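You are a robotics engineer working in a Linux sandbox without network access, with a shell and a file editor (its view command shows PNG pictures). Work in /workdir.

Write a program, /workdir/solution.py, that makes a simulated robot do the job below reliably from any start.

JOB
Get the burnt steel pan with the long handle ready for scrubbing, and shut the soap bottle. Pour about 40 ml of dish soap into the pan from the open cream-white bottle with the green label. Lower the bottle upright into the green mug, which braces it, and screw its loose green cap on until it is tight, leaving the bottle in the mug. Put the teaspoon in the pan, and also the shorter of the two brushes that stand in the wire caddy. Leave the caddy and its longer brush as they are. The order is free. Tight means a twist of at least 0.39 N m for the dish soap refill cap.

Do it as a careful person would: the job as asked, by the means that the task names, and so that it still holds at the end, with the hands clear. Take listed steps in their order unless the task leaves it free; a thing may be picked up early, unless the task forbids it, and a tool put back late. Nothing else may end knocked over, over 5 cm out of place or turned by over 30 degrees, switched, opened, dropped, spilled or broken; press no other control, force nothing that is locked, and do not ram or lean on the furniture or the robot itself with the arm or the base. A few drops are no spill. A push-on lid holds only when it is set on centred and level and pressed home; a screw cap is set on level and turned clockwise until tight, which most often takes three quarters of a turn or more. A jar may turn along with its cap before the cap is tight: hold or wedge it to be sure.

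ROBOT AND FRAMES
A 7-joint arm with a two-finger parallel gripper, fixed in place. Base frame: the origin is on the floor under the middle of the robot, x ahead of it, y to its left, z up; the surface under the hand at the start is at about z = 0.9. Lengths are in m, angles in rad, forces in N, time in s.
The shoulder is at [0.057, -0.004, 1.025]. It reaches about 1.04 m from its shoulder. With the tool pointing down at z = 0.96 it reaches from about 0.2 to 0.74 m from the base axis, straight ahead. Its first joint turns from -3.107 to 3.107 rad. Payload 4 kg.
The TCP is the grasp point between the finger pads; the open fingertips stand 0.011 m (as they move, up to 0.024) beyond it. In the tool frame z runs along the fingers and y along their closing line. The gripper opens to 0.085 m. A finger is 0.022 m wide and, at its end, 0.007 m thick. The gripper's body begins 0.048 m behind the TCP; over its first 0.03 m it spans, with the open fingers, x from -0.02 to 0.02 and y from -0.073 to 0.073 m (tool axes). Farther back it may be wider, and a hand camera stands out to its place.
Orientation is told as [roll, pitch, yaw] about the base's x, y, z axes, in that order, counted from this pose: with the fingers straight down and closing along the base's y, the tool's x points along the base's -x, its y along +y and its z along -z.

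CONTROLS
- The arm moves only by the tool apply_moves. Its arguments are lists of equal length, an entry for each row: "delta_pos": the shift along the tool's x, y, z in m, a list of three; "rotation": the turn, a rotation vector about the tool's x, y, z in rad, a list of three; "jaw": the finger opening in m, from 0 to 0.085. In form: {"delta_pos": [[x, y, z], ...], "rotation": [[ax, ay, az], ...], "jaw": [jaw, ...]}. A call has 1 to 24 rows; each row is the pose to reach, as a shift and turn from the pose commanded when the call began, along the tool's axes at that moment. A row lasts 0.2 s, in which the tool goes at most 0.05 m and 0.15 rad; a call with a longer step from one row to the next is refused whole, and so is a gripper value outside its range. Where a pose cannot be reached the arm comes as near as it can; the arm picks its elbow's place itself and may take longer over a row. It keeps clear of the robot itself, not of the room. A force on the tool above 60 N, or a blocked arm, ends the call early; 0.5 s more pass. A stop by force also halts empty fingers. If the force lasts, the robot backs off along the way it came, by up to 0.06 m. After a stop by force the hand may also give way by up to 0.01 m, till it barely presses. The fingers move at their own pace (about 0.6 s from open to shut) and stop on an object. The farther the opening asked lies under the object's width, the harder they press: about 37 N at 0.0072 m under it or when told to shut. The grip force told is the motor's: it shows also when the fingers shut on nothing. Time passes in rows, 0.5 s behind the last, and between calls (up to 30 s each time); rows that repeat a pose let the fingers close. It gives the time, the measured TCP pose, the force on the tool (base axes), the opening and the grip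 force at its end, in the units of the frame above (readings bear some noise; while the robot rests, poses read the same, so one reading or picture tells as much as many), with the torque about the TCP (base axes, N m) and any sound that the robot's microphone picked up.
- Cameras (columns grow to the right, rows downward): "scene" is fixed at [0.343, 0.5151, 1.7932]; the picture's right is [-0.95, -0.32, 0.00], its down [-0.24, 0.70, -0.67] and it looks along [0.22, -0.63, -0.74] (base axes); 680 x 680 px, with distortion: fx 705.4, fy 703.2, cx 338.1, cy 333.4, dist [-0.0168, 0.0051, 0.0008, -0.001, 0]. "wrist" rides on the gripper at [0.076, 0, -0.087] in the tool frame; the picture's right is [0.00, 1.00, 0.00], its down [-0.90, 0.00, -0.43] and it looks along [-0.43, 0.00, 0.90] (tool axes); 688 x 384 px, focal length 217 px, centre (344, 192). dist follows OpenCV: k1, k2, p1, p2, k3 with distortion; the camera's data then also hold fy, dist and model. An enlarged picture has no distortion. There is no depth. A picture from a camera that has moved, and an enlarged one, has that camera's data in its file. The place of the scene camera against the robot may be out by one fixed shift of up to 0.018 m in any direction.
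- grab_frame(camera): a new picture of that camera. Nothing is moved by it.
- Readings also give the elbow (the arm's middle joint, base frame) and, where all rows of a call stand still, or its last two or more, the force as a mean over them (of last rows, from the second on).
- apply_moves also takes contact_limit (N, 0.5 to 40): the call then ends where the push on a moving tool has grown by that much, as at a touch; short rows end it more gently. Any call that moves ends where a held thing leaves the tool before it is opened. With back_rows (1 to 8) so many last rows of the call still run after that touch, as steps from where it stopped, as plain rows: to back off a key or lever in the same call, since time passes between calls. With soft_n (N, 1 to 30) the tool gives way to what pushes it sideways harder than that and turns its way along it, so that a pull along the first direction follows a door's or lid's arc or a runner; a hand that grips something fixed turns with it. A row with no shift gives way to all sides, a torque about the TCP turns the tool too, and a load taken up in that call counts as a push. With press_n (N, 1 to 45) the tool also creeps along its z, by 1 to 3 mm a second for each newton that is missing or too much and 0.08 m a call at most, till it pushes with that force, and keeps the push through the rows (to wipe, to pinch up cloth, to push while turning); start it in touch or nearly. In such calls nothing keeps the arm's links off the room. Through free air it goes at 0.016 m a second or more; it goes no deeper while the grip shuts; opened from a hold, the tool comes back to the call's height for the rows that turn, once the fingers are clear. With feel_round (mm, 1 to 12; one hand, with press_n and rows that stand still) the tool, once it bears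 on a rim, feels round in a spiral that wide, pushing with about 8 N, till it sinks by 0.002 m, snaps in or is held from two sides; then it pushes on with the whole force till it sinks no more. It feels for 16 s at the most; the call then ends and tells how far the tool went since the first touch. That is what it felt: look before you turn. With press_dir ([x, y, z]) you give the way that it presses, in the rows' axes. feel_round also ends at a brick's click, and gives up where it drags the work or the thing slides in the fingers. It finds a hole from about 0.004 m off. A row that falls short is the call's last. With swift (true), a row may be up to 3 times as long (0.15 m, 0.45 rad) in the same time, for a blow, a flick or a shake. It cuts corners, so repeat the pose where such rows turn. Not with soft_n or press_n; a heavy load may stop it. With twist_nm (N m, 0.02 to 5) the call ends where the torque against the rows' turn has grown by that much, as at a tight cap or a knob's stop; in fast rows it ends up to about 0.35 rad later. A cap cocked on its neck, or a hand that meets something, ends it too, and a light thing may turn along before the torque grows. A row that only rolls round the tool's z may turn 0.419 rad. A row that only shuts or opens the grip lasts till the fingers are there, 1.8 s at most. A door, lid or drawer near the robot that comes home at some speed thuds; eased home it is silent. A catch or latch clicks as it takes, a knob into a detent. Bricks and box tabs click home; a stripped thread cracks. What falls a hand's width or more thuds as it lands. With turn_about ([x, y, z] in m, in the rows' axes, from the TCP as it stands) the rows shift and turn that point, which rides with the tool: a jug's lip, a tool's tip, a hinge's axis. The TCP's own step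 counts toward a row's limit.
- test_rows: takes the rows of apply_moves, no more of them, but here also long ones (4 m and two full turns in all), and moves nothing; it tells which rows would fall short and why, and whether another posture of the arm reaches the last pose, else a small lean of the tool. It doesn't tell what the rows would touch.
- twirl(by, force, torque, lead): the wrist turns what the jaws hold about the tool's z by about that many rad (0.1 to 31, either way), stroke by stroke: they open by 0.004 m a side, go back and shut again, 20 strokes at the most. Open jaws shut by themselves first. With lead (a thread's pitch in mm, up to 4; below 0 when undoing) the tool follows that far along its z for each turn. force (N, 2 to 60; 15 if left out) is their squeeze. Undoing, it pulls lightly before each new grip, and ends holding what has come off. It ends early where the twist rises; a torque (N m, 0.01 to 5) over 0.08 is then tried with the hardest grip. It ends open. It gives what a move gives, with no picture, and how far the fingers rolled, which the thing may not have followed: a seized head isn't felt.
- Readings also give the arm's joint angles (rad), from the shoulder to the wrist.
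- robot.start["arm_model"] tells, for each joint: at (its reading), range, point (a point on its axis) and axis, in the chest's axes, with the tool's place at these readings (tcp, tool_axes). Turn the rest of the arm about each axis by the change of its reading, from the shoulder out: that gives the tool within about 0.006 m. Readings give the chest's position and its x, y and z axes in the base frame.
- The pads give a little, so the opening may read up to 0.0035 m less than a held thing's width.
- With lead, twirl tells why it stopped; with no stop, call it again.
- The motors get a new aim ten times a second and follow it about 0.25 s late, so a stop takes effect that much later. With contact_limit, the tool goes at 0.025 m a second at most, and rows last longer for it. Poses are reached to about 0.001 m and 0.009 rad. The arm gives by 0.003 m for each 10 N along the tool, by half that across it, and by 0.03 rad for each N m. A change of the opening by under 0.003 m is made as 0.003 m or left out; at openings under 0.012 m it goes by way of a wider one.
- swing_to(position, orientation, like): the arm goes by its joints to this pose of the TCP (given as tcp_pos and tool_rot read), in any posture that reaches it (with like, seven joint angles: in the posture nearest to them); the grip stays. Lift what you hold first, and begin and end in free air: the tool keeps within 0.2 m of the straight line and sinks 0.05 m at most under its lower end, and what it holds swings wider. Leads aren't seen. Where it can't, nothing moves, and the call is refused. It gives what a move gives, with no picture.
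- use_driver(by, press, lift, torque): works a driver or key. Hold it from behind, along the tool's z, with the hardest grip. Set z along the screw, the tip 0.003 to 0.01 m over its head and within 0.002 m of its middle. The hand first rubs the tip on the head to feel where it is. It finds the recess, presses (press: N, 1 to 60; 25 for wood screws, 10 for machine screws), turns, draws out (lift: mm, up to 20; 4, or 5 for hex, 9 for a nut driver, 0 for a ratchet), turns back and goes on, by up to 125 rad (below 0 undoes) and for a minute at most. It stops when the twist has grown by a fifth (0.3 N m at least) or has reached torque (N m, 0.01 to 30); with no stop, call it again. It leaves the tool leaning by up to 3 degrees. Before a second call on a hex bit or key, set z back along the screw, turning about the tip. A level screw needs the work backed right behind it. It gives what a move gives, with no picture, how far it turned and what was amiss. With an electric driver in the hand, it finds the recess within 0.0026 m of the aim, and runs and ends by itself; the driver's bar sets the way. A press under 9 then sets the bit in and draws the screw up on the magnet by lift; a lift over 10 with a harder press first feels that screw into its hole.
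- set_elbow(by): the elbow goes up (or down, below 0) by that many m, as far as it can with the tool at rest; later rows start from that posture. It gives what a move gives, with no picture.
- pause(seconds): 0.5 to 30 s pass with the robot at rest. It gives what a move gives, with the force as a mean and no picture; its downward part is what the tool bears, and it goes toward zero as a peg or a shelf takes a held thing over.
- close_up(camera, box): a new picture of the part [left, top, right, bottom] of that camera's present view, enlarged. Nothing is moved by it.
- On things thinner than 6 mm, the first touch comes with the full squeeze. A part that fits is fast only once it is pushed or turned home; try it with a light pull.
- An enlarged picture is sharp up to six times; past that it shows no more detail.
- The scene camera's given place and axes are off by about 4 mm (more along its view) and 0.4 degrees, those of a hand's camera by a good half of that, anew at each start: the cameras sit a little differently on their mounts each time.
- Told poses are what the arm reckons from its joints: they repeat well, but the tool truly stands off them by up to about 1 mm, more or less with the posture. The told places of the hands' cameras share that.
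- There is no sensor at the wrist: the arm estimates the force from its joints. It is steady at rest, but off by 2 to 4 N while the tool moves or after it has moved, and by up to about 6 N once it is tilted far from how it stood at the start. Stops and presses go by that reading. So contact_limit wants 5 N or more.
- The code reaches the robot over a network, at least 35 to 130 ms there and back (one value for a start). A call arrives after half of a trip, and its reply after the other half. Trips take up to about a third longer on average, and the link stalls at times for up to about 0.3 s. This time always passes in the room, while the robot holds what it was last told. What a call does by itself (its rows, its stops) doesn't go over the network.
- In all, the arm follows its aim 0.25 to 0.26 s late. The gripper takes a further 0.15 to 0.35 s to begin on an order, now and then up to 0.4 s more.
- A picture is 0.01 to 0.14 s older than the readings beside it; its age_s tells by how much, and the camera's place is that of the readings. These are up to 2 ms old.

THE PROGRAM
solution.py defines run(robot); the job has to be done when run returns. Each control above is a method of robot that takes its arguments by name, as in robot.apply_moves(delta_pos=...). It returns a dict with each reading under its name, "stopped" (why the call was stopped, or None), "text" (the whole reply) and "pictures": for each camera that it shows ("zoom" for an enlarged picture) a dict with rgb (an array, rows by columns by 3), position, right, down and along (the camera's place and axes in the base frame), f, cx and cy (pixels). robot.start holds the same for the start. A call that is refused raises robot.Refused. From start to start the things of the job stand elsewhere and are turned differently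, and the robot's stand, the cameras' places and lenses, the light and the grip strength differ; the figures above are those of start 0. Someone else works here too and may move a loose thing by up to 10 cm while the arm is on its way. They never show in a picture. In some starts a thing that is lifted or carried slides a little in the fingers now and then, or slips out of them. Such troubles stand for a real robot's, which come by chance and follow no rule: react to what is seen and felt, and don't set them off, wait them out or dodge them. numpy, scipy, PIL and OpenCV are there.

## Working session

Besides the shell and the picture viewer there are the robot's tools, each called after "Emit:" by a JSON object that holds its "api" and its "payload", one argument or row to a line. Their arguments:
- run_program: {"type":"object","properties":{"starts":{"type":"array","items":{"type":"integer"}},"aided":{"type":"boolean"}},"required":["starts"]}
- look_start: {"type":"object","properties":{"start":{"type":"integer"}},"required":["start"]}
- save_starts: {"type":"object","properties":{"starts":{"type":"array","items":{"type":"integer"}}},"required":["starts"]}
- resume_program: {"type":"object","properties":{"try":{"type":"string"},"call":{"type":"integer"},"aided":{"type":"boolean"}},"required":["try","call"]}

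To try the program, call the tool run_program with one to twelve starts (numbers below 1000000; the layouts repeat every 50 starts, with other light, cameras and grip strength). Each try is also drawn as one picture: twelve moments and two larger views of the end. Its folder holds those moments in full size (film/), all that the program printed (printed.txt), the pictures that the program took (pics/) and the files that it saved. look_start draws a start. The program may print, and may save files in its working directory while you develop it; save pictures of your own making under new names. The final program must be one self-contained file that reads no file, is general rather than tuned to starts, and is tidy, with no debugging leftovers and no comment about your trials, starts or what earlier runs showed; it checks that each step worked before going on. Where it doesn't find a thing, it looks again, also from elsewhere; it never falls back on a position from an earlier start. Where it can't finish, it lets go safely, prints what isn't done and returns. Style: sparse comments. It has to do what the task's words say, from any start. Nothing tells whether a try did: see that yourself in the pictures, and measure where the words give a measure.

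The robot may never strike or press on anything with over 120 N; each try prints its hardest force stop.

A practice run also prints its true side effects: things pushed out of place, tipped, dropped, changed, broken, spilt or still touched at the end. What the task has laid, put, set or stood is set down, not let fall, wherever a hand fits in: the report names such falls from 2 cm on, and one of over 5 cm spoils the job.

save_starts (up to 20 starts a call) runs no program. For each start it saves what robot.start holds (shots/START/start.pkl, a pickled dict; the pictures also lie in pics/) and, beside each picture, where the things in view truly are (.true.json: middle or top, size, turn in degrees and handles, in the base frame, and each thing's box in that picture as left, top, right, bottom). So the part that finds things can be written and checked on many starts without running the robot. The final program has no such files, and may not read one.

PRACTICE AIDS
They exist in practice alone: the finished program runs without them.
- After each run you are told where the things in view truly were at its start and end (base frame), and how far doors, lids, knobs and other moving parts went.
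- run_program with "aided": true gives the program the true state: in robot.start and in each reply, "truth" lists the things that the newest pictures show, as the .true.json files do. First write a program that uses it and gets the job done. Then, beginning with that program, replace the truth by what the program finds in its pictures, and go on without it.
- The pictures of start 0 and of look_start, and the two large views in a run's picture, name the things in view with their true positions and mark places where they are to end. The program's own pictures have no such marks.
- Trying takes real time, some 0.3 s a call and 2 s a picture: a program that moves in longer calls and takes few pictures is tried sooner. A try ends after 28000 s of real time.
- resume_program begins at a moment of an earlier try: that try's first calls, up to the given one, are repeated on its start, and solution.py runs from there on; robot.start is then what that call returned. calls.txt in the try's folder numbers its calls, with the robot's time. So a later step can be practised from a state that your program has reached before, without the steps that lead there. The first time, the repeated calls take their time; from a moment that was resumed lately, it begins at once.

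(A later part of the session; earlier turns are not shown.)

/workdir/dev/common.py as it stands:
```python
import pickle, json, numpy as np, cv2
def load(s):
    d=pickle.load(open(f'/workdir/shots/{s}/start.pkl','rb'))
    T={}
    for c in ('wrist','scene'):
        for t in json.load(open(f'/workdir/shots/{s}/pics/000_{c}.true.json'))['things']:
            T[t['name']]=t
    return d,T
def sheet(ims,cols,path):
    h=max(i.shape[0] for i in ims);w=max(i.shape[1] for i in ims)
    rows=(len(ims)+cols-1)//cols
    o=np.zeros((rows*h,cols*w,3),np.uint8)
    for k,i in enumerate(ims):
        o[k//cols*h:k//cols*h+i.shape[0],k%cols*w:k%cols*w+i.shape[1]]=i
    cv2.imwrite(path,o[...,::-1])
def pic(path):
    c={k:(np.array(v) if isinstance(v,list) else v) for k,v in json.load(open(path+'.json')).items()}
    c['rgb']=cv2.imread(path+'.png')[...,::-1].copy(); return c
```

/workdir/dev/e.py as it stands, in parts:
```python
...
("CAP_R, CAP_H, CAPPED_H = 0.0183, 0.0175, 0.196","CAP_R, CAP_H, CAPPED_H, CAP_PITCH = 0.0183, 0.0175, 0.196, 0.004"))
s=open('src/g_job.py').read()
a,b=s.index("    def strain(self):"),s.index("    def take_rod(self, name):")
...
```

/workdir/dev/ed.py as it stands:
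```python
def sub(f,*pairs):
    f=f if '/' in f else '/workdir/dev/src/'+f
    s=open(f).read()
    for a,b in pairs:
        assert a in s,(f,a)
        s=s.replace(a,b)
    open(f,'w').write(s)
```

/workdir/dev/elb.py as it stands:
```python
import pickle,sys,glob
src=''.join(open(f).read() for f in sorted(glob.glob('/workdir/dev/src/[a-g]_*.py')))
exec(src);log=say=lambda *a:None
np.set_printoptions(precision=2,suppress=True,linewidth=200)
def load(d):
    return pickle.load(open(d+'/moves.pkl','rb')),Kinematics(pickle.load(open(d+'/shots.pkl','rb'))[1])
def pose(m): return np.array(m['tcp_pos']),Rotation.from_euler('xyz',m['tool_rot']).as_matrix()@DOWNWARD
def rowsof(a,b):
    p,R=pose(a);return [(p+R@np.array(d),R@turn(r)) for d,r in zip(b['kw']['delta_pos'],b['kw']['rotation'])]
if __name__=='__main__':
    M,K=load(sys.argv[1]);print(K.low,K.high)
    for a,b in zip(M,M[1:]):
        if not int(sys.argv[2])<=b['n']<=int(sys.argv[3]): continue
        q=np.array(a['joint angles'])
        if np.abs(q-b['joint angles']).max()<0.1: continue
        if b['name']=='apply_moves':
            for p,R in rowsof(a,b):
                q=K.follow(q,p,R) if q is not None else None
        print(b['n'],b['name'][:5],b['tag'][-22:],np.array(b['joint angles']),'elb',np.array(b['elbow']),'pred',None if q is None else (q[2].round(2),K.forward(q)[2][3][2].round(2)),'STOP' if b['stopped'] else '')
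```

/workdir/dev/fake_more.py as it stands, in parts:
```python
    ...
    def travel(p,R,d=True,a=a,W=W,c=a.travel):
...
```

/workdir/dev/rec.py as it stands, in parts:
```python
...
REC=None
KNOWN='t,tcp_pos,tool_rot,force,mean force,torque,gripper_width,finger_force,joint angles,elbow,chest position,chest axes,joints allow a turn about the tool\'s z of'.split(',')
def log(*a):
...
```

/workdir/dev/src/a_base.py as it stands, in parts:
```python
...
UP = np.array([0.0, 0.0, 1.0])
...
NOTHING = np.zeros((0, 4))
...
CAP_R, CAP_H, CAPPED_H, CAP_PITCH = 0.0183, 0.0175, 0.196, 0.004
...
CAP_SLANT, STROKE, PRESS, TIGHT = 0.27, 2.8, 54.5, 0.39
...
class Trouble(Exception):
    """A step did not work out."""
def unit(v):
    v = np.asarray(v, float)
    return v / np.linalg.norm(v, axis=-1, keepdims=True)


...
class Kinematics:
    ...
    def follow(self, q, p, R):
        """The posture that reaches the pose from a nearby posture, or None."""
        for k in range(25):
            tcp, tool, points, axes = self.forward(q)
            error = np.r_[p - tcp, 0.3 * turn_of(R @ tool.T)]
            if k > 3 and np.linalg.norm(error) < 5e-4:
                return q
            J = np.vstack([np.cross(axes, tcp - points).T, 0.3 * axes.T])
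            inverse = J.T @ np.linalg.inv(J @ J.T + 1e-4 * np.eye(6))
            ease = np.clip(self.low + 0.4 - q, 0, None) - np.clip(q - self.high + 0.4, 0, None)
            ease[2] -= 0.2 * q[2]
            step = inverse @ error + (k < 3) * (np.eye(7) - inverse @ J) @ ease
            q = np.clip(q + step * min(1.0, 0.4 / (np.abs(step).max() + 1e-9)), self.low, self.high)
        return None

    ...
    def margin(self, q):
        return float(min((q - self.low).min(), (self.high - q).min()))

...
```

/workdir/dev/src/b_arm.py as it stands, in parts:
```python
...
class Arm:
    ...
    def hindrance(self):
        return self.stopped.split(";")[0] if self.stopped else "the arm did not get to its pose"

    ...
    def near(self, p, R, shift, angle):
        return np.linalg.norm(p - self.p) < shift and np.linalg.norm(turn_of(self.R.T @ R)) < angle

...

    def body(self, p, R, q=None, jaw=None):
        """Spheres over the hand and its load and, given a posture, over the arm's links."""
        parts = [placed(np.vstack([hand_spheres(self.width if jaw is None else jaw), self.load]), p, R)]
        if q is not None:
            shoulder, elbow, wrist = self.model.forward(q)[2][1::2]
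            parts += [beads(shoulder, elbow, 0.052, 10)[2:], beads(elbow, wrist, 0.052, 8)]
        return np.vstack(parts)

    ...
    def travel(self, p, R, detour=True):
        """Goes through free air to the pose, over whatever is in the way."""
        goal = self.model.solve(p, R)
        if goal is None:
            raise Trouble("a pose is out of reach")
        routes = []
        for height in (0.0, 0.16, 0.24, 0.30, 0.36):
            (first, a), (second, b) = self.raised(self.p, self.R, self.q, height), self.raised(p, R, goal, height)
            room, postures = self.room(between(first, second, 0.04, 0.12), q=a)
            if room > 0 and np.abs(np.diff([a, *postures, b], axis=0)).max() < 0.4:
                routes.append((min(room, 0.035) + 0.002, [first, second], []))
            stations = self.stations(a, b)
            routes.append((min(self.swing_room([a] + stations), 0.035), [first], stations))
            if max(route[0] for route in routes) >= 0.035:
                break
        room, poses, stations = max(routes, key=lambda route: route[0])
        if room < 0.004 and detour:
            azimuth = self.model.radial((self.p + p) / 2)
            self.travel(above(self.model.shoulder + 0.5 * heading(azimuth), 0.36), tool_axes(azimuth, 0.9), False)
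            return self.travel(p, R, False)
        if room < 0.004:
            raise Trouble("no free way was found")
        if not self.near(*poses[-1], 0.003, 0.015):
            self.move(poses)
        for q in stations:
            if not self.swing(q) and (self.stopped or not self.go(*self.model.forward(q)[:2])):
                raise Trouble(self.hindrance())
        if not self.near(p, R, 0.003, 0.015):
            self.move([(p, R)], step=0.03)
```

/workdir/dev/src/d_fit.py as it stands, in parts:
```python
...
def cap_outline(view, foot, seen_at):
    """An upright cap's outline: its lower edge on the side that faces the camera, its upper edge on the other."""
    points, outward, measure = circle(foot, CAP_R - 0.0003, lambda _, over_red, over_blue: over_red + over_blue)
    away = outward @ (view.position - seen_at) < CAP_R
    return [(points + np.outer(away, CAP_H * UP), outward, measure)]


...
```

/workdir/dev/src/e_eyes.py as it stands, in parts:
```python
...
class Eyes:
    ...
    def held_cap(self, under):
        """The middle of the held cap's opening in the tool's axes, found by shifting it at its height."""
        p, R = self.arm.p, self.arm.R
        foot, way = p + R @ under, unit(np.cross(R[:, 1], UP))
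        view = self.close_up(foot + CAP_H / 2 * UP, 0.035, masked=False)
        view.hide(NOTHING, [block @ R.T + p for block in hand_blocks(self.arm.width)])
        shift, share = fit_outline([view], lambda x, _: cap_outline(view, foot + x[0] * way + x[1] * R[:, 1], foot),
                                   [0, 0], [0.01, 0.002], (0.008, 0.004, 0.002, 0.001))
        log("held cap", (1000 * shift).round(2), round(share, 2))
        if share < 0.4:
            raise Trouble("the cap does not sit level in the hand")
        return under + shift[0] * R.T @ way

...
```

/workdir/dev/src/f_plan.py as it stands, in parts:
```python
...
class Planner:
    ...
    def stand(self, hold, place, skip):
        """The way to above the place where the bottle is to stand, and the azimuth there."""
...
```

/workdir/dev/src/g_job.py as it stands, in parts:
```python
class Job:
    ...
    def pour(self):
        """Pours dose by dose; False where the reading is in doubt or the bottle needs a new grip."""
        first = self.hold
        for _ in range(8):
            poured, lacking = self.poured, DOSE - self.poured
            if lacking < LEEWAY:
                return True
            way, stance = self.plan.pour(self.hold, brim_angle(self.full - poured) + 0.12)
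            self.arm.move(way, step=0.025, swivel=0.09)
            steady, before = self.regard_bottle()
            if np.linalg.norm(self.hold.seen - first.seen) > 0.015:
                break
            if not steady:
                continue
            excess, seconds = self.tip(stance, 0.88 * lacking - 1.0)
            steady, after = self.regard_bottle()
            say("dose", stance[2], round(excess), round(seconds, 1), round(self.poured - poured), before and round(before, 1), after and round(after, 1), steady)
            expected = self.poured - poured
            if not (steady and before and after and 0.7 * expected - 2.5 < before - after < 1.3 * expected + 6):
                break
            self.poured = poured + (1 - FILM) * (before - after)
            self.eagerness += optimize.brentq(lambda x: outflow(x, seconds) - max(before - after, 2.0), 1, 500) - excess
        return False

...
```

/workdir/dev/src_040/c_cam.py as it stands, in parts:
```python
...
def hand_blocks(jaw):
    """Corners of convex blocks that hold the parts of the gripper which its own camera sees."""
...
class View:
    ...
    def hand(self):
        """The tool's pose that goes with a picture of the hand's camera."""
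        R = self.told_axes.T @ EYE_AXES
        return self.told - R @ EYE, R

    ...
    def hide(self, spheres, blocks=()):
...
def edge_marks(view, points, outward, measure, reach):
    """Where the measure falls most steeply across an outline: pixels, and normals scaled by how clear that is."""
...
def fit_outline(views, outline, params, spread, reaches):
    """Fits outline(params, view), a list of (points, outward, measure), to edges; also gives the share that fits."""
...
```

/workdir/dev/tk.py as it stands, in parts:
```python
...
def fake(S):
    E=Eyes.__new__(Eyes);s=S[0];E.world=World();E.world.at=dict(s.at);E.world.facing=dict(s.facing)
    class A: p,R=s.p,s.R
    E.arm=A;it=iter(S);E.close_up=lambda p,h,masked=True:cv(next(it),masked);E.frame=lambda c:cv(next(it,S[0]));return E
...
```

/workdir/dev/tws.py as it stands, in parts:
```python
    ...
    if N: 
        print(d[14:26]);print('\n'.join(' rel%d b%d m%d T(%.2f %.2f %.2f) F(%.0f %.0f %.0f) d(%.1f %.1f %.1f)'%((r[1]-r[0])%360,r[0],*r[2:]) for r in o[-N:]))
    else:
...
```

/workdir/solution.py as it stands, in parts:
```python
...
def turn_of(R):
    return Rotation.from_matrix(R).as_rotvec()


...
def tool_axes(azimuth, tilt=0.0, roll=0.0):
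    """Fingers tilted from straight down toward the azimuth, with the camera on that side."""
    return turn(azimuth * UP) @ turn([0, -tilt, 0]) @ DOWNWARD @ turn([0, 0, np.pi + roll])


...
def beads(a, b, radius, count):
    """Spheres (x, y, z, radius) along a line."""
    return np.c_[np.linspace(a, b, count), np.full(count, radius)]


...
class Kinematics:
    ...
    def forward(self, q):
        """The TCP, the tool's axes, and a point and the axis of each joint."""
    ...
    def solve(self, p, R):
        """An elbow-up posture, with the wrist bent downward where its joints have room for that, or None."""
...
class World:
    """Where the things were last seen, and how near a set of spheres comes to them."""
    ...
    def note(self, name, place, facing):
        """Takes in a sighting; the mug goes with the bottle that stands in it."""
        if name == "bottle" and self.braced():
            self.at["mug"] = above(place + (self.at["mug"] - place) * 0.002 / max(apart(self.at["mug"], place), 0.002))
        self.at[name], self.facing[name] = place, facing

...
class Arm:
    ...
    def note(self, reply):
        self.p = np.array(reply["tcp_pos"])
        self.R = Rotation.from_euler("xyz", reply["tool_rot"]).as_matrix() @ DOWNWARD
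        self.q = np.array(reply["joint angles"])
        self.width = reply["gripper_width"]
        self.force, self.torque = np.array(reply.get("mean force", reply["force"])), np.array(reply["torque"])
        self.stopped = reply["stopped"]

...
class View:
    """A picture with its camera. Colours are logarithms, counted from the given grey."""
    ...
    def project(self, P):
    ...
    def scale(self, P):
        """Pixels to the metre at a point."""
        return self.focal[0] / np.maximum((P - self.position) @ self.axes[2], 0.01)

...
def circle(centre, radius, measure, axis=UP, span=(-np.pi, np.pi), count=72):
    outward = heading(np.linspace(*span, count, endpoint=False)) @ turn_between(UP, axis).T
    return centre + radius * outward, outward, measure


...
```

```bash
cd /workdir/dev && wc -l fake.py fake_more.py tplan.py && cat fake.py | cut -c1-220 && sed -n 1,30p fake_more.py | cut -c1-200; grep -n "\.follow(\|\.solve(" src/*.py | cut -c1-150
cat src/[a-g]_*.py > ../solution.py; cat >> ../solution.py <<'E'
log=say=lambda *a:None
def run(robot):
    arm=Arm(robot,World());np.set_printoptions(precision=3,suppress=True)
    for p,az,tilt in (([0.55,-0.15,1.25],0.9,0.9),([0.75,-0.25,1.22],-1.0,0.9),([0.3,-0.2,1.22],0.9,0.9),([0.4,-0.2,1.25],-2.0,0.0)):
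        p=np.array(p);R=tool_axes(az,tilt);arm.travel(p,R);g=arm.model.solve(p,R)
        by=(arm.model.forward(g)[2][3]-arm.model.forward(arm.q)[2][3])[2]
        t=robot.pause(seconds=0.5)['t'];print('q',arm.q,'goal',g,'by %.3f'%by)
        for b in (by,0.3):
            try:
                o=robot.set_elbow(by=float(b));arm.note(o);print('  ',arm.q,(1000*(arm.p-p)).round(1),turn_of(R.T@arm.R),round(o['t']-t,1),o['stopped'],[l for l in o['text'].split('\n') if 'elbow' in l]);t=o['t']
            except robot.Refused as e: print('  refused',e)
E
```

```text
  53 fake.py
  20 fake_more.py
  37 tplan.py
 110 total
import sys,time,glob,traceback
from common import *
exec(''.join(open(f).read() for f in sorted(glob.glob('src/[a-g]_*.py'))))
from tplan import setup as _s
log=say=lambda *a:None
def one(s,shake=0):
    W0,a0=_s(s%50);Rb=a0.robot;J=Job(Rb);a=J.arm;W=J.world;W.at,W.facing,W.inward=dict(W0.at),W0.facing,W0.inward;E=J.eyes
    note=''
    if s>=50:
        rng=np.random.default_rng(s);n=['bottle','cap','spoon','mug','pan'][s//50%5];old=W.at.pop(n);r=dict(bottle=.033,cap=.02,spoon=.04,mug=.045,pan=.07)[n]
        for _ in range(200):
            p=old+rng.uniform(0.04,0.1)*heading(rng.uniform(0,6.3))
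            if W.clearance(np.array([[*(p+0.02*UP),r]]),('counter',))>0.01 and (p-W0.at['cap'])@np.cross(UP,W.inward)<0.05 and (p-W0.at['caddy'])@W.inward>-0.56: break
        else: p=old
        W.at[n]=p;note=n+str((p-old)[:2].round(2))
    S=dict(name='',t=0,short=0,V=290.)
    def swing(q,splits=2): S['t']+=1+np.abs(q-a.q).max()*2;a.q=q;a.p,a.R=a.model.forward(q)[:2];return True
    def rows(poses,**k):
        S['t']+=0.5+0.2*len(poses)
        a.width=a.jaw or WIDTHS[J.held or S['name']];a.stopped=None
        for p,R in poses:
            q=a.model.follow(a.q,p,R)
            if q is None: S['short']+=1;return
            a.q=q;a.p,a.R=a.model.forward(q)[:2]
            if J.held=='cap' and a.jaw==0 and k.get('contact_limit')==6.0 and (a.p+a.R@a.load[0,:3])[2]<1.097+CAP_H/2: a.stopped='touch';return
            if J.held is None and a.jaw==OPEN and k.get('contact_limit')==6.0 and a.p[2]<1.053: a.stopped='touch';return
        a.torque=np.array([0,0,0.5*(len(J.twists)>12)]);a.force=np.array([0,0,53.])
    a.swing=swing;a.rows=rows;a.wait=lambda t:None
    for f in ('frame','close_up','past_bottle'): setattr(E,f,lambda *a,**k:None)
    def check(name,*x,**k):
        S['name']=name
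        if name=='bottle': W.at[name]=above(W.at[name],MUG_FLOOR*W.braced())
        return True
    def stem(v): S['name']='brush';return unit(UP+0.08*np.cross(UP,W.inward)-0.02*W.inward)
    E.stem=stem;W.facing['cap']=None;E.cap_opening=lambda:-UP;E.gripped_mouth=lambda:(0.072*Hold.SQUARE,type("V",(),dict(hand=lambda s:(a.p,a.R)))());E.pan_floor=lambda:E.find('pan') or 1
    globals()['differ']=lambda a,b:True;W.spots=[W0.at[n] for n in ('bottle','mug','cap','spoon')]
    E.check=E.measure=check;E.moved=lambda n:False;E.bottle_in_mug=lambda:True;E.cap_on_bottle=lambda:apart(W.at["cap"],W.at["bottle"])<0.03;E.held_cap=lambda u,*a:u;E.held_mouth=lambda g:(g,None)
    J.gauge=lambda *x:290-J.poured
    exec(open('fake_more.py').read(),dict(globals(),**locals()))
    o=[]
    def survey():
        E.sweep(OUTLOOKS[1]);E.sweep(OUTLOOKS[0])
        E.locate=lambda *a,**k:True;E.spot_caddy(E.sweep(SINK_OUTLOOKS));E.find('mug')
        for offset, tilt in ((1.57, 0.1), (0, 0.7), (-1.57, 0.1)): E.hover("mug", offset, tilt)
    for st in [survey]+[getattr(E,n,None) or getattr(J,n) for n in 'soap cap spoon brush'.split()]:
        t=time.time();t0=S['t']
        try: st();o.append('%d/%.0f'%(S['t']-t0,time.time()-t))
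        except Trouble as e: o.append('[%s %s %s]'%(st.__name__,e,'/'.join(f.name for f in traceback.extract_tb(e.__traceback__)[2:])));a.load=NOTHING;J.held=None
    return ' '.join([str(s),note,*o,'short %d'%S['short'] if S['short'] else ''])
if __name__=='__main__':
    from multiprocessing import Pool
    for l in Pool(2).imap(one,eval(sys.argv[1])):
        if len(sys.argv)<3 or '[' in l.split(' ',2)[2].split('] ',1)[-1] or 'short' in l or ' [' in l: print(l,flush=True)
import os
if os.environ.get('DBG'):
    def choose(options,skip=(),jaw=None,a=a,W=W,c=a.choose,**k):
        try: return c(options,skip,jaw,**k)
        except Trouble:
            for o in options[::max(1,len(options)//14)]:
                r,Q=a.room(o[1],skip,jaw);p,R=o[1][-1];q=a.model.solve(p,R);B=a.body(p,R,q,jaw)
                print(p.round(2),R[:,2].round(2),round(r,3),None if q is None else q.round(1),min((round(float((d-B[:,3]).min()),3),n,int((d-B[:,3]).argmin())) for n,d in W.distances(B[:,:3]) if n not
            raise
    a.choose=choose
    def travel(p,R,d=True,a=a,W=W,c=a.travel):
        try: return c(p,R,d)
        except Trouble:
            goal=a.model.solve(p,R);print(a.p.round(2),a.q.round(1),p.round(2),goal.round(1))
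            for q in (a.q,goal):
                B=a.body(*a.model.forward(q)[:2],q);print(min((round(float((d-B[:,3]).min()),3),n,int((d-B[:,3]).argmin())) for n,d in W.distances(B[:,:3])))
            for h in (0,.16,.24,.3,.36):
                (f,x),(g,y)=a.raised(a.p,a.R,a.q,h),a.raised(p,R,goal,h);print(h,f[0].round(2),g[0].round(2),a.room(between(f,g,.04,.12),q=x)[0],a.swing_room([x]+a.stations(x,y)))
            raise
    a.travel=travel
src/a_base.py:165:        found = [self.follow(np.r_[q[:4], seed], p, R) for seed in ([a, b, c], [wrap(a + np.pi), -b, wrap(c + np.pi)])]
src/b_arm.py:177:            q = self.model.solve(p, R) if q is None else self.model.follow(q, p, R)
src/b_arm.py:210:        middle = self.model.follow(middle, np.r_[p[:2], np.mean(ends)], R)
src/b_arm.py:250:        goal = self.model.solve(p, R)
src/f_plan.py:57:            q = self.arm.model.solve(ready, R)
```

Emit:
{"api": "run_program", "payload": {
  "starts": [593],
  "aided": true
}}

```text
start 593: the program crashed; ended at 44 s after 19 calls; force stops 0; side effects: none; picture: runs/050_start593/film.png
truly, at the start (base frame, m): dish soap refill bottle middle [0.657, -0.086, 0.995], turned -16.0 degrees; burnt milk pan middle [0.86, -0.295, 0.949], turned -84.0 degrees; used mug middle [0.314, -0.2, 0.947], turned 122.0 degrees; used teaspoon middle [0.626, -0.256, 0.907], turned 34.0 degrees; coconut fibre pot brush middle [0.813, 0.185, 1.004], turned 130.0 degrees; dish soap refill cap middle [0.53, -0.1, 0.909], turned -90.0 degrees
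truly, at the end (base frame, m): dish soap refill bottle middle [0.657, -0.086, 0.995], turned -16.0 degrees; burnt milk pan middle [0.86, -0.295, 0.949], turned -84.0 degrees; used mug middle [0.314, -0.2, 0.947], turned 122.0 degrees; used teaspoon middle [0.626, -0.256, 0.907], turned 34.0 degrees; coconut fibre pot brush middle [0.813, 0.185, 1.004], turned 130.0 degrees; dish soap refill cap middle [0.53, -0.1, 0.909], turned -90.0 degrees
truly, parts that move: soap pump slides from 0 (shut) to 11 (open) mm: -0 at the start, -0 to -0 on the way, -0 at the end
q [-0.819  0.412 -0.056  1.056 -0.88   1.712  1.55 ] goal [-0.807  0.411 -0.031  1.06  -0.894  1.718  1.559] by 0.000
   [-0.819  0.412 -0.056  1.056 -0.88   1.712  1.55 ] [ 0.2  0.1 -0.1] [ 0.001 -0.004  0.001] 0.9 None ['elbow: [0.1708, -0.1259, 1.4108]']
   [-0.819  0.412 -0.056  1.056 -0.88   1.712  1.55 ] [ 0.2  0.1 -0.1] [ 0.001 -0.004  0.001] 0.9 None ['elbow: [0.1708, -0.1259, 1.4108]']
q [ 0.258  0.719  0.955  0.801 -0.061  1.086 -0.679] goal [-0.084  0.638 -0.     0.774  0.734  1.189 -1.004] by 0.025
   [ 0.106  0.649  0.494  0.789  0.346  1.107 -0.857] [ 0.  -0.1  0.8] [ 0.005 -0.001  0.003] 1.8 None ['elbow: [0.3161, 0.0208, 1.358]']
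   [ 0.106  0.649  0.494  0.791  0.344  1.107 -0.857] [0.  0.1 0.3] [ 0.003 -0.001  0.003] 0.9 None ['elbow: [0.3161, 0.0208, 1.358]']
q [-1.429  0.204 -0.105  1.442 -0.733  2.005  2.073] goal [-1.417  0.21  -0.088  1.439 -0.738  2.015  2.08 ] by -0.001
   [-1.429  0.204 -0.103  1.443 -0.735  2.005  2.077] [0.3 0.5 0. ] [-0.007 -0.006 -0.   ] 0.9 None ['elbow: [0.0659, -0.0839, 1.437]']
   [-1.429  0.204 -0.103  1.443 -0.735  2.005  2.077] [0.3 0.5 0. ] [-0.008 -0.006  0.001] 0.9 None ['elbow: [0.0659, -0.0839, 1.437]']
Traceback (most recent call last):
  File "solution.py", line 2031, in run
    p=np.array(p);R=tool_axes(az,tilt);arm.travel(p,R);g=arm.model.solve(p,R)
                                       ~~~~~~~~~~^^^^^
  File "solution.py", line 449, in travel
    self.move([(p, R)], step=0.03)
    ~~~~~~~~~^^^^^^^^^^^^^^^^^^^^^
  File "solution.py", line 304, in move
    raise Trouble(self.hindrance())
<run_path>.Trouble: the arm did not get to its pose
```

```bash
cd /workdir/dev && cp final_046.py ../solution.py && grep -E "mug\[" ../runs/049_start593/log.txt | sed -E 's/^([0-9]+) .*(mug\[[^]]*\] y-?[0-9]+ t[0-9]+).*/\1 \2/' | head -12; python3 - <<'E'
from elb import *
import json
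from PIL import Image
d='/workdir/runs/049_start593';M,K=load(d)
shots=pickle.load(open(d+'/shots.pkl','rb'))[0]
pics=sorted(glob.glob(d+'/pics/*.png'))
out=[]
for n in (60,74):
    i=[k for k,s in enumerate(shots) if s['n']>=n and s['cam']=='scene'][0];s=shots[i];f=pics[i];print(f,s['n'],s['T']['mug']['centre'])
    j=json.load(open(f[:-4]+'.json'));j['rgb']=np.array(Image.open(f).convert('RGB'));v=View(j)
    q=np.array(s['joint angles']);_,_,P,A=K.forward(q);print(P[1::2],A[3])
    im=j['rgb'].copy()
    for b in np.vstack([beads(P[1],P[3],0.052,10)[2:],beads(P[3],P[5],0.052,8)]):
        cv2.circle(im,tuple(v.project(b[:3]).astype(int).tolist()),int(b[3]*v.scale(b[:3])),(255,0,0),1)
    out.append(im)
Image.fromarray(np.hstack(out)).save('/workdir/view/a.png')
E
```

```text
0 mug[0.314, -0.2, 0.947] y122 t0
61 mug[0.318, -0.196, 0.947] y123 t0
93 mug[0.322, -0.192, 0.947] y123 t0
125 mug[0.322, -0.191, 0.947] y123 t0
126 mug[0.322, -0.19, 0.947] y123 t0
127 mug[0.326, -0.19, 0.947] y123 t0
128 mug[0.327, -0.19, 0.947] y124 t0
136 mug[0.323, -0.19, 0.947] y123 t0
159 mug[0.324, -0.191, 0.947] y123 t0
223 mug[0.324, -0.191, 0.947] y122 t0
246 mug[0.324, -0.192, 0.947] y122 t0
252 mug[0.324, -0.191, 0.947] y122 t0
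/workdir/runs/049_start593/pics/083_scene.png 60 [0.314, -0.2, 0.947]
[[ 0.06 -0.    1.02]
 [ 0.36 -0.29  1.1 ]
 [ 0.66 -0.39  1.12]] [0.09 0.34 0.94]
/workdir/runs/049_start593/pics/101_scene.png 75 [0.318, -0.196, 0.947]
[[ 0.05 -0.    1.02]
 [ 0.02  0.12  1.43]
 [ 0.22 -0.13  1.42]] [ 0.78  0.62 -0.11]
```

View /workdir/view/a.png

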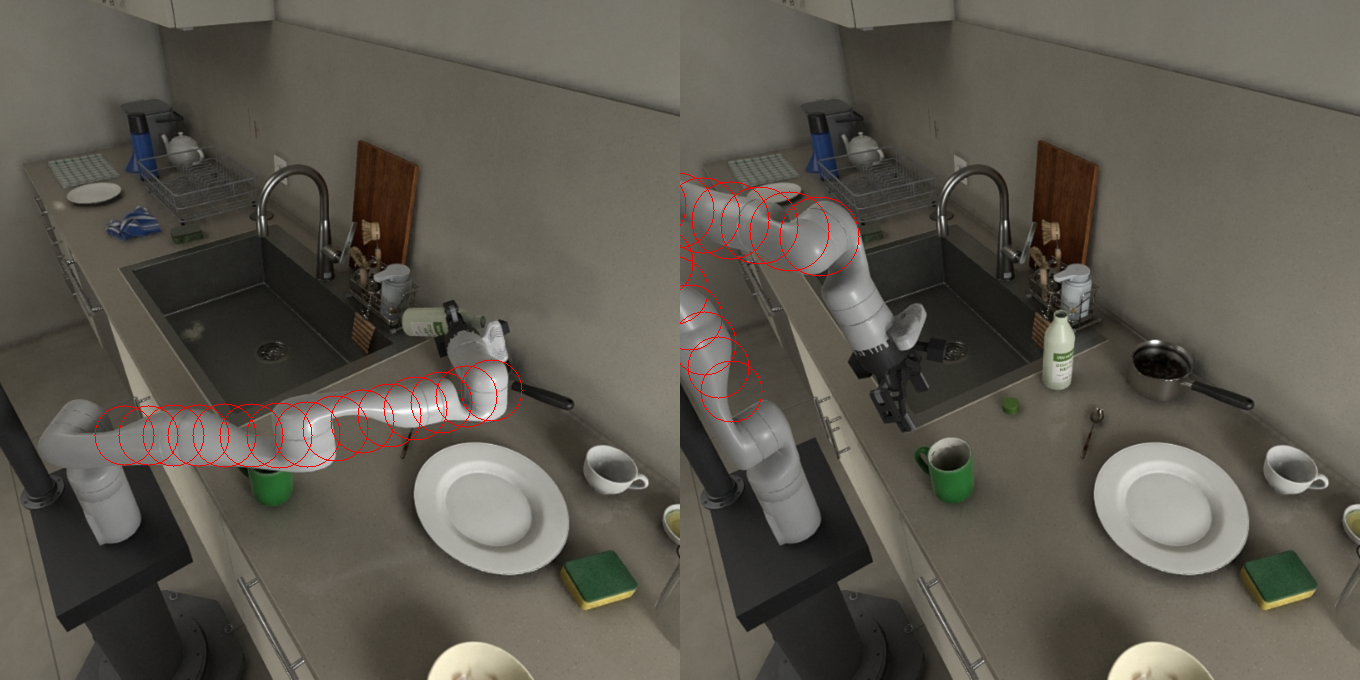

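```bash
cd /workdir/dev && cmp final_046.py ../solution.py && echo final-in-place; [ -d src_046 ] || cp -r src src_046; cat ed.py; cat > elb3.py <<'E'
from elb2 import *
def fol(K,q,p,R,wr,lam,lim):
    for k in range(25):
        tcp, tool, points, axes = K.forward(q)
        error = np.r_[p - tcp, wr * turn_of(R @ tool.T)]
        if k > 1 and np.linalg.norm(error) < 5e-4: return q
        J = np.vstack([np.cross(axes, tcp - points).T, wr * axes.T])
        inverse = J.T @ np.linalg.inv(J @ J.T + lam * np.eye(6))
        ease = np.clip(K.low + lim - q, 0, None) - np.clip(q - K.high + lim, 0, None)
        step = inverse @ error + (k < 3) * (np.eye(7) - inverse @ J) @ ease
        q = np.clip(q + step * min(1.0, 0.4 / (np.abs(step).max() + 1e-9)), K.low, K.high)
    return q
big=[x for x in D if np.abs(x[1]-x[3]).max()>0.3]
for wr,lam,lim in ((0.3,1e-4,0),(0.3,1e-4,0.15),(0.3,1e-4,0.25),(0.3,1e-4,0.4),(0.3,1e-3,0)):
    e=[];h=[]
    for K,q,r,q1,_ in big:
        for p,R in r: q=fol(K,q,p,R,wr,lam,lim)
        e.append(np.abs(q-q1).max());h.append(np.linalg.norm(K.forward(q)[2][3]-K.forward(q1)[2][3]))
    print(wr,lam,lim,np.percentile(e,[50,75,90,97,100]),(1000*np.percentile(h,[50,75,90,97,100])).round())
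E
python3 elb3.py
```

```text
final-in-place
def sub(f,*pairs):
    f=f if '/' in f else '/workdir/dev/src/'+f
    s=open(f).read()
    for a,b in pairs:
        assert a in s,(f,a)
        s=s.replace(a,b)
    open(f,'w').write(s)
0.3 0.0001 0 [0.02 0.04 0.09 0.43 2.54] [  2.   5.  10.  91. 160.]
0.3 0.0001 0.15 [0.02 0.04 0.09 0.43 2.54] [  2.   5.  10.  91. 160.]
0.3 0.0001 0.25 [0.02 0.04 0.12 0.43 2.54] [  2.   6.  10.  91. 160.]
0.3 0.0001 0.4 [0.02 0.04 0.16 0.43 2.53] [  2.   6.  14.  91. 163.]
0.3 0.001 0 [0.02 0.04 0.09 0.39 0.57] [  2.   5.   9.  71. 101.]
```

```bash
cd /workdir/dev && cat > e9.py <<'E'
from ed import *
sub('a_base.py',('''"""The posture that reaches the pose from a nearby posture, or None."""''','''"""The posture that reaches the pose from a nearby one by the least joint steps, as rows do; or None."""'''),
("J @ J.T + 1e-4 * np.eye(6)","J @ J.T + 1e-3 * np.eye(6)"),
("""            ease = np.clip(self.low + 0.4 - q, 0, None) - np.clip(q - self.high + 0.4, 0, None)
            ease[2] -= 0.2 * q[2]
""","""            ease = np.clip(self.low + 0.25 - q, 0, None) - np.clip(q - self.high + 0.25, 0, None)
"""))
sub('b_arm.py',("""            shoulder, elbow, wrist = self.model.forward(q)[2][1::2]
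            parts += [beads(shoulder, elbow, 0.052, 10)[2:], beads(elbow, wrist, 0.052, 8)]
""","""            points, axes = self.model.forward(q)[2:]
            shoulder, elbow, wrist = points[1::2]
            parts += [beads(shoulder, elbow, 0.052, 10)[2:], beads(elbow, wrist, 0.052, 8)]
            for end, bow in ((shoulder, -axes[3]), (wrist, axes[3])):
                parts.append(beads(elbow + 0.05 * bow, elbow + 0.11 * unit(end - elbow) + 0.04 * bow, 0.05, 3))
"""),
("""    def body(self""",'''    def lift_elbow(self):
        """Rows let the elbow drift sideways and down."""
        if abs(self.q[2]) > 0.5:
            self.note(self.robot.set_elbow(by=0.2))

    def body(self'''),
("""            if room > 0 and np.abs(np.diff([a, *postures, b], axis=0)).max() < 0.4:""",
"""            if room > 0 and np.abs(np.diff([a, *postures], axis=0)).max() < 0.4 and np.abs(postures[-1] - b).max() < 1.3:"""),
("""                raise Trouble(self.hindrance())
        if not self.near(p, R, 0.003, 0.015):""","""                raise Trouble(self.hindrance())
        if not stations:
            self.lift_elbow()
        if not self.near(p, R, 0.003, 0.015):"""))
sub('g_job.py',("""        way, azimuth = self.plan.stand(self.hold, place, ("counter", "mug\"""","""        arm.lift_elbow()
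        way, azimuth = self.plan.stand(self.hold, place, ("counter", "mug\""""),
("""            way, stance = self.plan.pour(""","""            self.arm.lift_elbow()
            way, stance = self.plan.pour("""))
sub('/workdir/dev/fake.py',("a.torque=np.array([0,0,0.5*(len(J.twists)>12)])","a.torque=np.array([0,0,0.5*(a.p[2]<1.056)])"),
("    a.swing=swing;","""    def lift_elbow():
        while abs(a.q[2])>0.5:
            tcp,tool,P,A=a.model.forward(a.q);n=np.linalg.svd(np.vstack([np.cross(A,tcp-P).T,A.T]))[2][-1]
            c=[a.model.follow(a.q+k*n,a.p,a.R) for k in (-.15,.15)];c=[q for q in c if q is not None and a.model.margin(q)>0.06 and a.model.forward(q)[2][3,2]>P[3,2]+1e-4]
            if not c: break
            a.q=c[0]
    a.lift_elbow=lift_elbow;a.swing=swing;"""))
E
python3 e9.py; nproc; (timeout 560 python3 fake.py 'range(50)' > fake50.txt 2>&1 &) ; grep -h "held cap" ../runs/049_start591/log.txt; grep -h "held cap" ../runs/0[34]*/log.txt | awk '{print $NF}' | sort -n | tr '\n' ' '; cat tcapon.py | head -20; cat common.py | head -30
```

```text
2
  held cap [-0.37  0.39] 0.29
  held cap [0.04 0.99] 0.32
  held cap [0.25 0.52] 0.38
  held cap [-0.18 -0.14] 0.31
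  held cap [0.2  1.01] 0.32
  held cap [0.07 0.67] 0.32
0.29 0.31 0.32 0.32 0.32 0.38 0.4 0.4 0.42 0.42 0.44 0.46 0.54 0.6 0.6 0.61 0.62 0.62 0.64 0.64 0.65 0.65 0.65 0.65 0.67 0.68 0.68 0.68 0.68 0.68 0.68 0.68 0.69 0.69 0.69 0.69 0.69 0.71 0.71 0.71 0.71 0.71 0.72 0.72 0.72 0.72 0.72 0.72 0.72 0.72 0.72 0.72 0.72 0.72 0.74 0.74 0.74 0.74 0.74 0.74 0.74 0.74 0.75 0.75 0.75 0.75 0.75 0.75 0.75 0.75 0.75 0.75 0.75 0.75 0.75 0.75 0.75 0.75 0.75 0.75 0.75 0.75 0.75 0.76 0.76 0.76 0.76 0.76 0.76 0.76 0.76 0.76 0.76 0.76 0.76 0.76 0.76 0.76 0.78 0.78 0.78 0.78 0.78 0.78 0.78 0.78 0.78 0.78 0.78 0.78 0.78 0.78 0.78 0.78 0.78 0.78 0.79 0.79 0.79 0.79 0.79 0.79 0.79 0.79 0.81 0.81 0.81 0.81 0.81 0.81 0.82 0.83 import re,sys,glob
for r in sys.argv[1:]:
  for f in sorted(glob.glob('/workdir/runs/%s*/log.txt'%r)):
    Y={};H=[]
    for l in open(f):
        for n,y in re.findall(r'(bottle|cap|mug)(\[[^]]*\] y-?\d+ t\d+)',l): Y[n]=y
        if 'cap on' in l and 't90' not in Y['cap']: print(f.split('/')[-2][4:],l.strip(),'| before',H[-2][0]['bottle'],H[-2][0]['cap'],'| after',Y['bottle'],Y['cap'],re.findall(r'F\[.*?\]',H[-1][1]))
        H.append((dict(Y),l))
import pickle, json, numpy as np, cv2
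def load(s):
    d=pickle.load(open(f'/workdir/shots/{s}/start.pkl','rb'))
    T={}
    for c in ('wrist','scene'):
        for t in json.load(open(f'/workdir/shots/{s}/pics/000_{c}.true.json'))['things']:
            T[t['name']]=t
    return d,T
def sheet(ims,cols,path):
    h=max(i.shape[0] for i in ims);w=max(i.shape[1] for i in ims)
    rows=(len(ims)+cols-1)//cols
    o=np.zeros((rows*h,cols*w,3),np.uint8)
    for k,i in enumerate(ims):
        o[k//cols*h:k//cols*h+i.shape[0],k%cols*w:k%cols*w+i.shape[1]]=i
    cv2.imwrite(path,o[...,::-1])
def pic(path):
    c={k:(np.array(v) if isinstance(v,list) else v) for k,v in json.load(open(path+'.json')).items()}
    c['rgb']=cv2.imread(path+'.png')[...,::-1].copy(); return c
```

```bash
cd /workdir/dev && cat > hc.py <<'E'
import glob,os,re
from common import pic,sheet,pickle
exec(''.join(open(f).read() for f in sorted(glob.glob('/workdir/dev/src/[a-g]_*.py'))));log=say=lambda *a:None
def data():
    if os.path.exists('hc.pkl'): return pickle.load(open('hc.pkl','rb'))
    out=[]
    for d in sorted(glob.glob('/workdir/runs/0[34]*')):
        if not os.path.exists(d+'/shots.pkl'): continue
        shots=pickle.load(open(d+'/shots.pkl','rb'))[0];pics=sorted(glob.glob(d+'/pics/*.png'))
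        if len(shots)!=len(pics): continue
        g=[View(pic(f[:-4])).grey for s,f in zip(shots,pics) if 'sweep' in s['tag'] and f.endswith('wrist.png')][:4]
        for s,f in zip(shots,pics):
            if 'held_cap' in s['tag'] and 'cap' in s['T']: out.append((f[:-4],s,np.mean(g,0)))
    pickle.dump(out,open('hc.pkl','wb'));return out
def setup(f,s,g):
    view=View(pic(f),g);p,R=view.hand();foot=np.array(s['T']['cap']['centre'])-CAP_H/2*UP
    foot=p+R@((R.T@(foot-p))*[1,0,1])
    view.hide(NOTHING,[b@R.T+p for b in hand_blocks(s['gripper_width'])])
    return view,foot,unit(np.cross(R[:,1],UP)),R
if __name__=='__main__':
    res=[]
    for f,s,g in data():
        view,foot,way,R=setup(f,s,g)
        o=lambda x,_: cap_outline(view, foot + x[0] * way + x[1] * R[:, 1], foot)
        x,sh=fit_outline([view],o,[0,0],[0.01,0.002],(0.008,0.004,0.002,0.001))
        x2,sh2=fit_outline([view],o,[0,0],[0.01,0.002],(0.008,0.004,0.002))
        im=(view.rgb*1.6).clip(0,255).astype(np.uint8);part=o(x,0)[0];m,n,w=edge_marks(view,*part,0.002)
        for a,b,c in zip(view.project(part[0]),m,w):
            cv2.circle(im,tuple(a.round().astype(int).tolist()),2,(255,0,0),-1)
            if c>0.3: cv2.circle(im,tuple(b.round().astype(int).tolist()),2,(0,255,255),-1)
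        res.append((sh,sh2,f[14:],s['T']['cap']['tilt'],(1000*x).round(1),(1000*x2).round(1),im[100:590,180:510]))
    res.sort(key=lambda r:r[0]);print(len(res))
    for r in res[:15]: print('%.2f %.2f'%r[:2],*r[2:-1])
    sheet([res[k][-1] for k in (0,3,7,10)],4,'/workdir/view/a.png')
E
python3 hc.py
```

```text
132
0.00 0.00 039_start336/pics/195_zoom 1 [0. 0.] [0. 0.]
0.00 0.00 039_start336/pics/203_zoom 0 [0. 0.] [0. 0.]
0.25 0.38 032_start116/pics/199_zoom 0 [3.4 0.5] [3.8 0.4]
0.28 0.49 037_start336/pics/110_zoom 0 [0.8 0.2] [ 1.  -0.1]
0.28 0.42 049_start591/pics/228_zoom 0 [-2.9  1.1] [-2.6  1. ]
0.29 0.46 032_start113/pics/282_zoom 0 [1.1 0.8] [1.3 0.9]
0.29 0.43 032_start115/pics/140_zoom 1 [-1.2  2.7] [-1.2  2.5]
0.29 0.35 047_start585/pics/142_zoom 0 [-2.2 -0.1] [-2.2  0.2]
0.29 0.40 049_start591/pics/141_zoom 0 [-2.9  1.1] [-2.8  0.9]
0.31 0.54 047_start586/pics/172_zoom 0 [-2.   3.8] [-2.1  3.6]
0.31 0.39 049_start591/pics/207_zoom 1 [-2.9  0.4] [-2.6  0.4]
0.31 0.39 049_start591/pics/248_zoom 0 [-2.6  1.1] [-2.4  0.6]
0.32 0.38 032_start116/pics/207_zoom 1 [3.5 0.7] [3.7 0.6]
0.32 0.44 040_start445/pics/120_zoom 0 [ 2.  -2.7] [ 2.3 -2.5]
0.32 0.43 047_start585/pics/150_zoom 1 [-1.9  0.5] [-2.   0.7]
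numpy/_core/fromnumeric.py:3860: RuntimeWarning: Mean of empty slice.
  return _methods._mean(a, axis=axis, dtype=dtype,
numpy/_core/_methods.py:144: RuntimeWarning: invalid value encountered in scalar divide
  ret = ret.dtype.type(ret / rcount)
```

View /workdir/view/a.png

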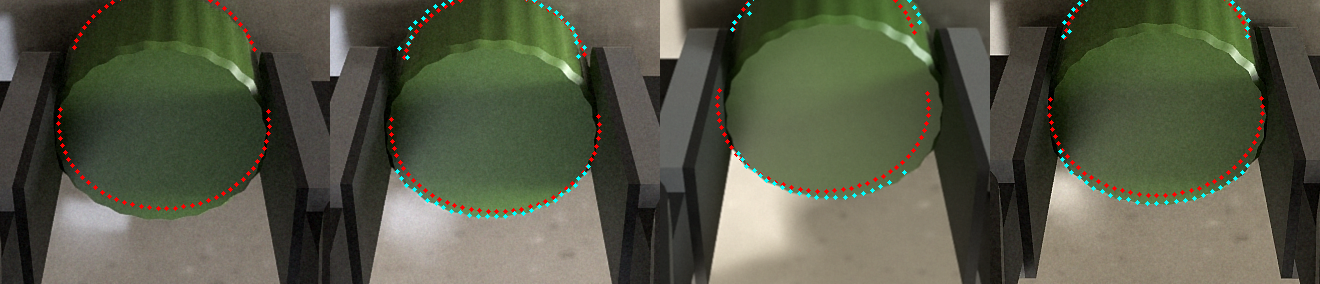

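```bash
cd /workdir/dev && cat > hc2.py <<'E'
from hc import *
res=[]
for f,s,g in data():
    if np.ndim(g)==0: continue
    view,foot,way,R=setup(f,s,g)
    foot=foot+way*np.random.default_rng(len(res)).uniform(-.003,.003)
    ways=np.array([way,R[:,1],unit(foot+CAP_H/2*UP-view.position)])
    x0,sh0=fit_outline([view],lambda x,_: cap_outline(view,foot+x@ways[:2],foot),[0,0],[0.01,0.002],(0.008,0.004,0.002,0.001))
    x,sh=fit_outline([view],lambda x,_: cap_outline(view,foot+x@ways,foot),[0,0,0],[0.01,0.002,0.002],(0.008,0.004,0.002,0.001))
    res.append((sh,sh0,f[14:],s['T']['cap']['tilt'],(1000*x).round(1),(1000*x0).round(1)))
res.sort(key=lambda r:r[0]);print(len(res))
for r in res[:8]+[r for r in res if r[3]>3]: print('%.2f %.2f'%r[:2],*r[2:])
print('depth',np.percentile([r[4][2] for r in res],[0,5,50,95,100]),'change of shift',np.percentile([r[4][0]-r[5][0] for r in res],[0,5,50,95,100]))
E
python3 hc2.py; cat fake50.txt
```

```text
130
0.40 0.38 043_start567/pics/188_zoom 6 [ 2.7 -0.9  5.7] [ 4.  -1.1]
0.54 0.38 045_start567/pics/177_zoom 3 [ 1.3 -1.1  3.8] [ 2.2 -1. ]
0.56 0.40 037_start329/pics/124_zoom 0 [1.9 0.9 1.8] [2.3 1. ]
0.61 0.39 045_start567/pics/186_zoom 3 [ 2.1 -1.   3.6] [ 3.  -0.9]
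0.67 0.47 045_start576/pics/126_zoom 0 [-0.8 -4.3 -2.2] [-0.9 -3.9]
0.67 0.26 047_start585/pics/142_zoom 0 [ 0.6  1.6 -6. ] [0.3 0.1]
0.69 0.31 047_start586/pics/172_zoom 0 [0.1 3.2 4. ] [0.  3.8]
0.69 0.71 047_start590/pics/159_zoom 0 [-4.9 -0.1  0.5] [-4.9 -0.1]
0.40 0.38 043_start567/pics/188_zoom 6 [ 2.7 -0.9  5.7] [ 4.  -1.1]
depth [-8.    -4.8    1.3    5.855  8.6  ] change of shift [-1.9   -1.     0.     0.555  1.2  ]
0  45/2 60/7 [cap the cap was not felt to get tight ] 30/2 37/3 
1  52/2 63/5 [cap the cap was not felt to get tight ] 35/1 36/4 
2  51/2 63/4 [cap the cap was not felt to get tight ] 29/1 41/2 
3  53/2 63/5 [cap the cap was not felt to get tight ] 28/1 34/3 
4  50/1 61/3 [cap the cap was not felt to get tight ] 28/1 36/2 
5  48/2 61/5 [cap the cap was not felt to get tight ] 32/1 36/2 
6  51/1 64/4 [cap the cap was not felt to get tight ] 30/1 37/2 
7  53/1 66/4 [cap the cap was not felt to get tight ] 26/1 36/2 
8  53/1 61/4 [cap the cap was not felt to get tight ] 28/1 36/3 
9  45/1 62/3 [cap the cap was not felt to get tight ] 32/1 36/2 
10  51/2 63/4 [cap the cap was not felt to get tight ] 33/1 37/2 
11  53/1 62/3 [cap the cap was not felt to get tight ] 28/1 36/2 
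12  48/1 61/4 [cap the cap was not felt to get tight ] 28/1 37/1 
13  50/1 61/3 [cap the cap was not felt to get tight ] 26/1 41/2 
14  51/1 61/5 [cap the cap was not felt to get tight ] 26/1 36/2 
15  52/1 61/5 [cap the cap was not felt to get tight ] 32/1 41/2 
16  51/2 61/5 [cap the cap was not felt to get tight ] 28/1 38/3 
17  50/1 62/4 [cap the cap was not felt to get tight ] 26/1 41/3 
18  48/2 62/6 [cap the cap was not felt to get tight ] 32/2 37/3 
19  50/2 61/3 [cap the cap was not felt to get tight ] 28/1 35/2 
20  50/2 60/4 [cap the cap was not felt to get tight ] 34/1 38/2 
21  53/2 63/4 [cap the cap was not felt to get tight ] 27/1 36/2 
22  52/1 64/3 [cap the cap was not felt to get tight ] 32/1 37/2 
23  53/2 61/5 [cap the cap was not felt to get tight ] 29/1 37/2 
24  50/1 60/4 [cap the cap was not felt to get tight ] 26/1 36/2 
25  46/1 64/4 [cap the cap was not felt to get tight ] 37/1 38/2 
26  53/2 61/5 [cap the cap was not felt to get tight ] 29/1 36/2 
27  49/1 62/4 [cap the cap was not felt to get tight ] 33/1 36/2 
28  50/1 61/4 [cap the cap was not felt to get tight ] 32/1 38/2 
29  50/1 61/4 [cap the cap was not felt to get tight ] 29/1 37/3 
30  46/2 62/4 [cap the cap was not felt to get tight ] 27/1 37/2 
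31  50/1 60/4 [cap the cap was not felt to get tight ] 31/1 38/2 
32  51/1 61/4 [cap the cap was not felt to get tight ] 32/2 38/2 
33  51/1 62/5 [cap the cap was not felt to get tight ] 31/1 34/2 
34  48/2 60/4 [cap the cap was not felt to get tight ] 34/1 38/2 
35  44/2 61/5 [cap the cap was not felt to get tight ] 29/1 38/2 
36  50/1 61/4 [cap the cap was not felt to get tight ] 26/1 36/2 
37  53/2 64/6 [cap the cap was not felt to get tight ] 28/2 43/4 
38  51/2 61/6 [cap the cap was not felt to get tight ] 36/3 36/3 
39  51/2 61/3 [cap the cap was not felt to get tight ] 31/1 32/1 
40  45/3 63/7 [cap the cap was not felt to get tight ] 27/1 37/2 
41  48/1 61/4 [cap the cap was not felt to get tight ] 32/1 36/2 
42  52/2 60/4 [cap the cap was not felt to get tight ] 28/2 36/5 
43  45/2 61/5 [cap the cap was not felt to get tight ] 33/2 38/2 
```

```bash
cd /workdir/dev && cat > e10.py <<'E'
from ed import *
sub('e_eyes.py',("""        shift, share = fit_outline([view], lambda x, _: cap_outline(view, foot + x[0] * way + x[1] * R[:, 1], foot),
                                   [0, 0], [0.01, 0.002], (0.008, 0.004, 0.002, 0.001))
""","""        ways = np.array([way, R[:, 1], unit(foot + CAP_H / 2 * UP - view.position)])
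        shift, share = fit_outline([view], lambda x, _: cap_outline(view, foot + x @ ways, foot),
                                   [0, 0, 0], [0.01, 0.002, 0.002], (0.008, 0.004, 0.002, 0.001))
"""))
sub('/workdir/dev/fake.py',("np.array([0,0,53.])","np.array([0,0,PRESS])"))
E
python3 e10.py; sleep 20; tail -6 fake50.txt | cut -c1-90; pkill -f fake.py; (python3 fake.py 'range(50,300)' > fake300.txt 2>&1 &); sleep 530; wc -l fake300.txt; grep -E " \[[a-z]|short|Error" fake300.txt | cut -c1-200
```

```text
44  50/3 65/7 [cap the cap was not felt to get tight ] 27/1 37/2 
45  51/3 60/3 [cap the cap was not felt to get tight ] 35/1 36/2 
46  46/1 62/3 [cap the cap was not felt to get tight ] 27/1 41/1 
47  46/2 62/5 [cap the cap was not felt to get tight ] 27/1 38/3 
48  50/1 63/3 [cap the cap was not felt to get tight ] 36/1 36/2 
49  53/2 62/5 [cap the cap was not felt to get tight ] 31/1 37/1 
93 fake300.txt
111 spoon[0.02 0.04] 53/1 62/2 94/1 [spoon there is no room for the hand lay/lay/choose] 44/1 
```

```bash
cd /workdir/dev && cat src/[a-g]_*.py rec.py > ../solution.py; grep -n "def rod_grasp" -A42 src/f_plan.py
```

```text
154:    def rod_grasp(self, name):
155-        """Across the middle of a lying rod, by preference with the camera toward the end that is to be up."""
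156-        point, way, jaw = self.world.at[name], self.world.facing[name] + np.pi * (name == "spoon"), JAWS[name]
157-        options = []
158-        for flip, tilt, lean in itertools.product((0.0, np.pi), (0.0, 0.2, -0.2, 0.4), (0.0, 0.2, -0.2)):
159-            R = turn(lean * heading(way)) @ tool_axes(way + flip, tilt)
160-            lift = 0.0015 + 0.011 * abs(np.sin(tilt)) + (0.007 + jaw / 2) * abs(np.sin(lean))
161-            grasp = above(point, lift) + 0.01 * heading(way + flip) - fingertip(0.0) * R[:, 2]
162-            options.append(((0.08 if name == "spoon" else 0.25) * flip + 0.8 * abs(tilt) + 0.2 * (tilt < 0) + 3.0 * abs(lean),
163-                            [(grasp - 0.07 * R[:, 2], R), (grasp, R)], None))
164-        return self.arm.choose(options, skip=(name, "counter"), jaw=jaw, enough=0.02)[0]
165-
166-    def lay(self, end, along, slope, aside, jaw):
167-        """Poses that stand a held rod's end on the pan's floor, with the rod sloping up toward the far rim."""
168-        pan = self.world.at["pan"]
169-        options = []
170-        for offset in np.arange(-0.9, 0.91, 0.15):
171-            azimuth = self.radial(pan) + offset
172-            for steeper, share in ((0.0, 1.0), (0.1, 1.0), (0.0, 0.5), (0.2, 1.0), (0.2, 0.3), (0.35, 0.5), (0.55, 0.5)):
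173-                spot = above(pan, PAN_FLOOR) - 0.047 * heading(azimuth - np.arcsin(share * aside / 0.047))
174-                for lean in (0.0, 0.3):
175-                    over, R = (tool_axes(azimuth, slope + steeper + more) @ turn_between(along, np.eye(3)[0])
176-                               for more in (lean, 0))
177-                    options.append((0.15 * abs(offset) + 2.0 * steeper + 0.6 * (1 - share) + 0.2 * lean,
178-                                    [(spot + 0.09 * UP - over @ end, over), (spot - R @ end, R)], None))
179-        return self.arm.choose(options, skip=("counter",), jaw=jaw, enough=0.015)[0]
```

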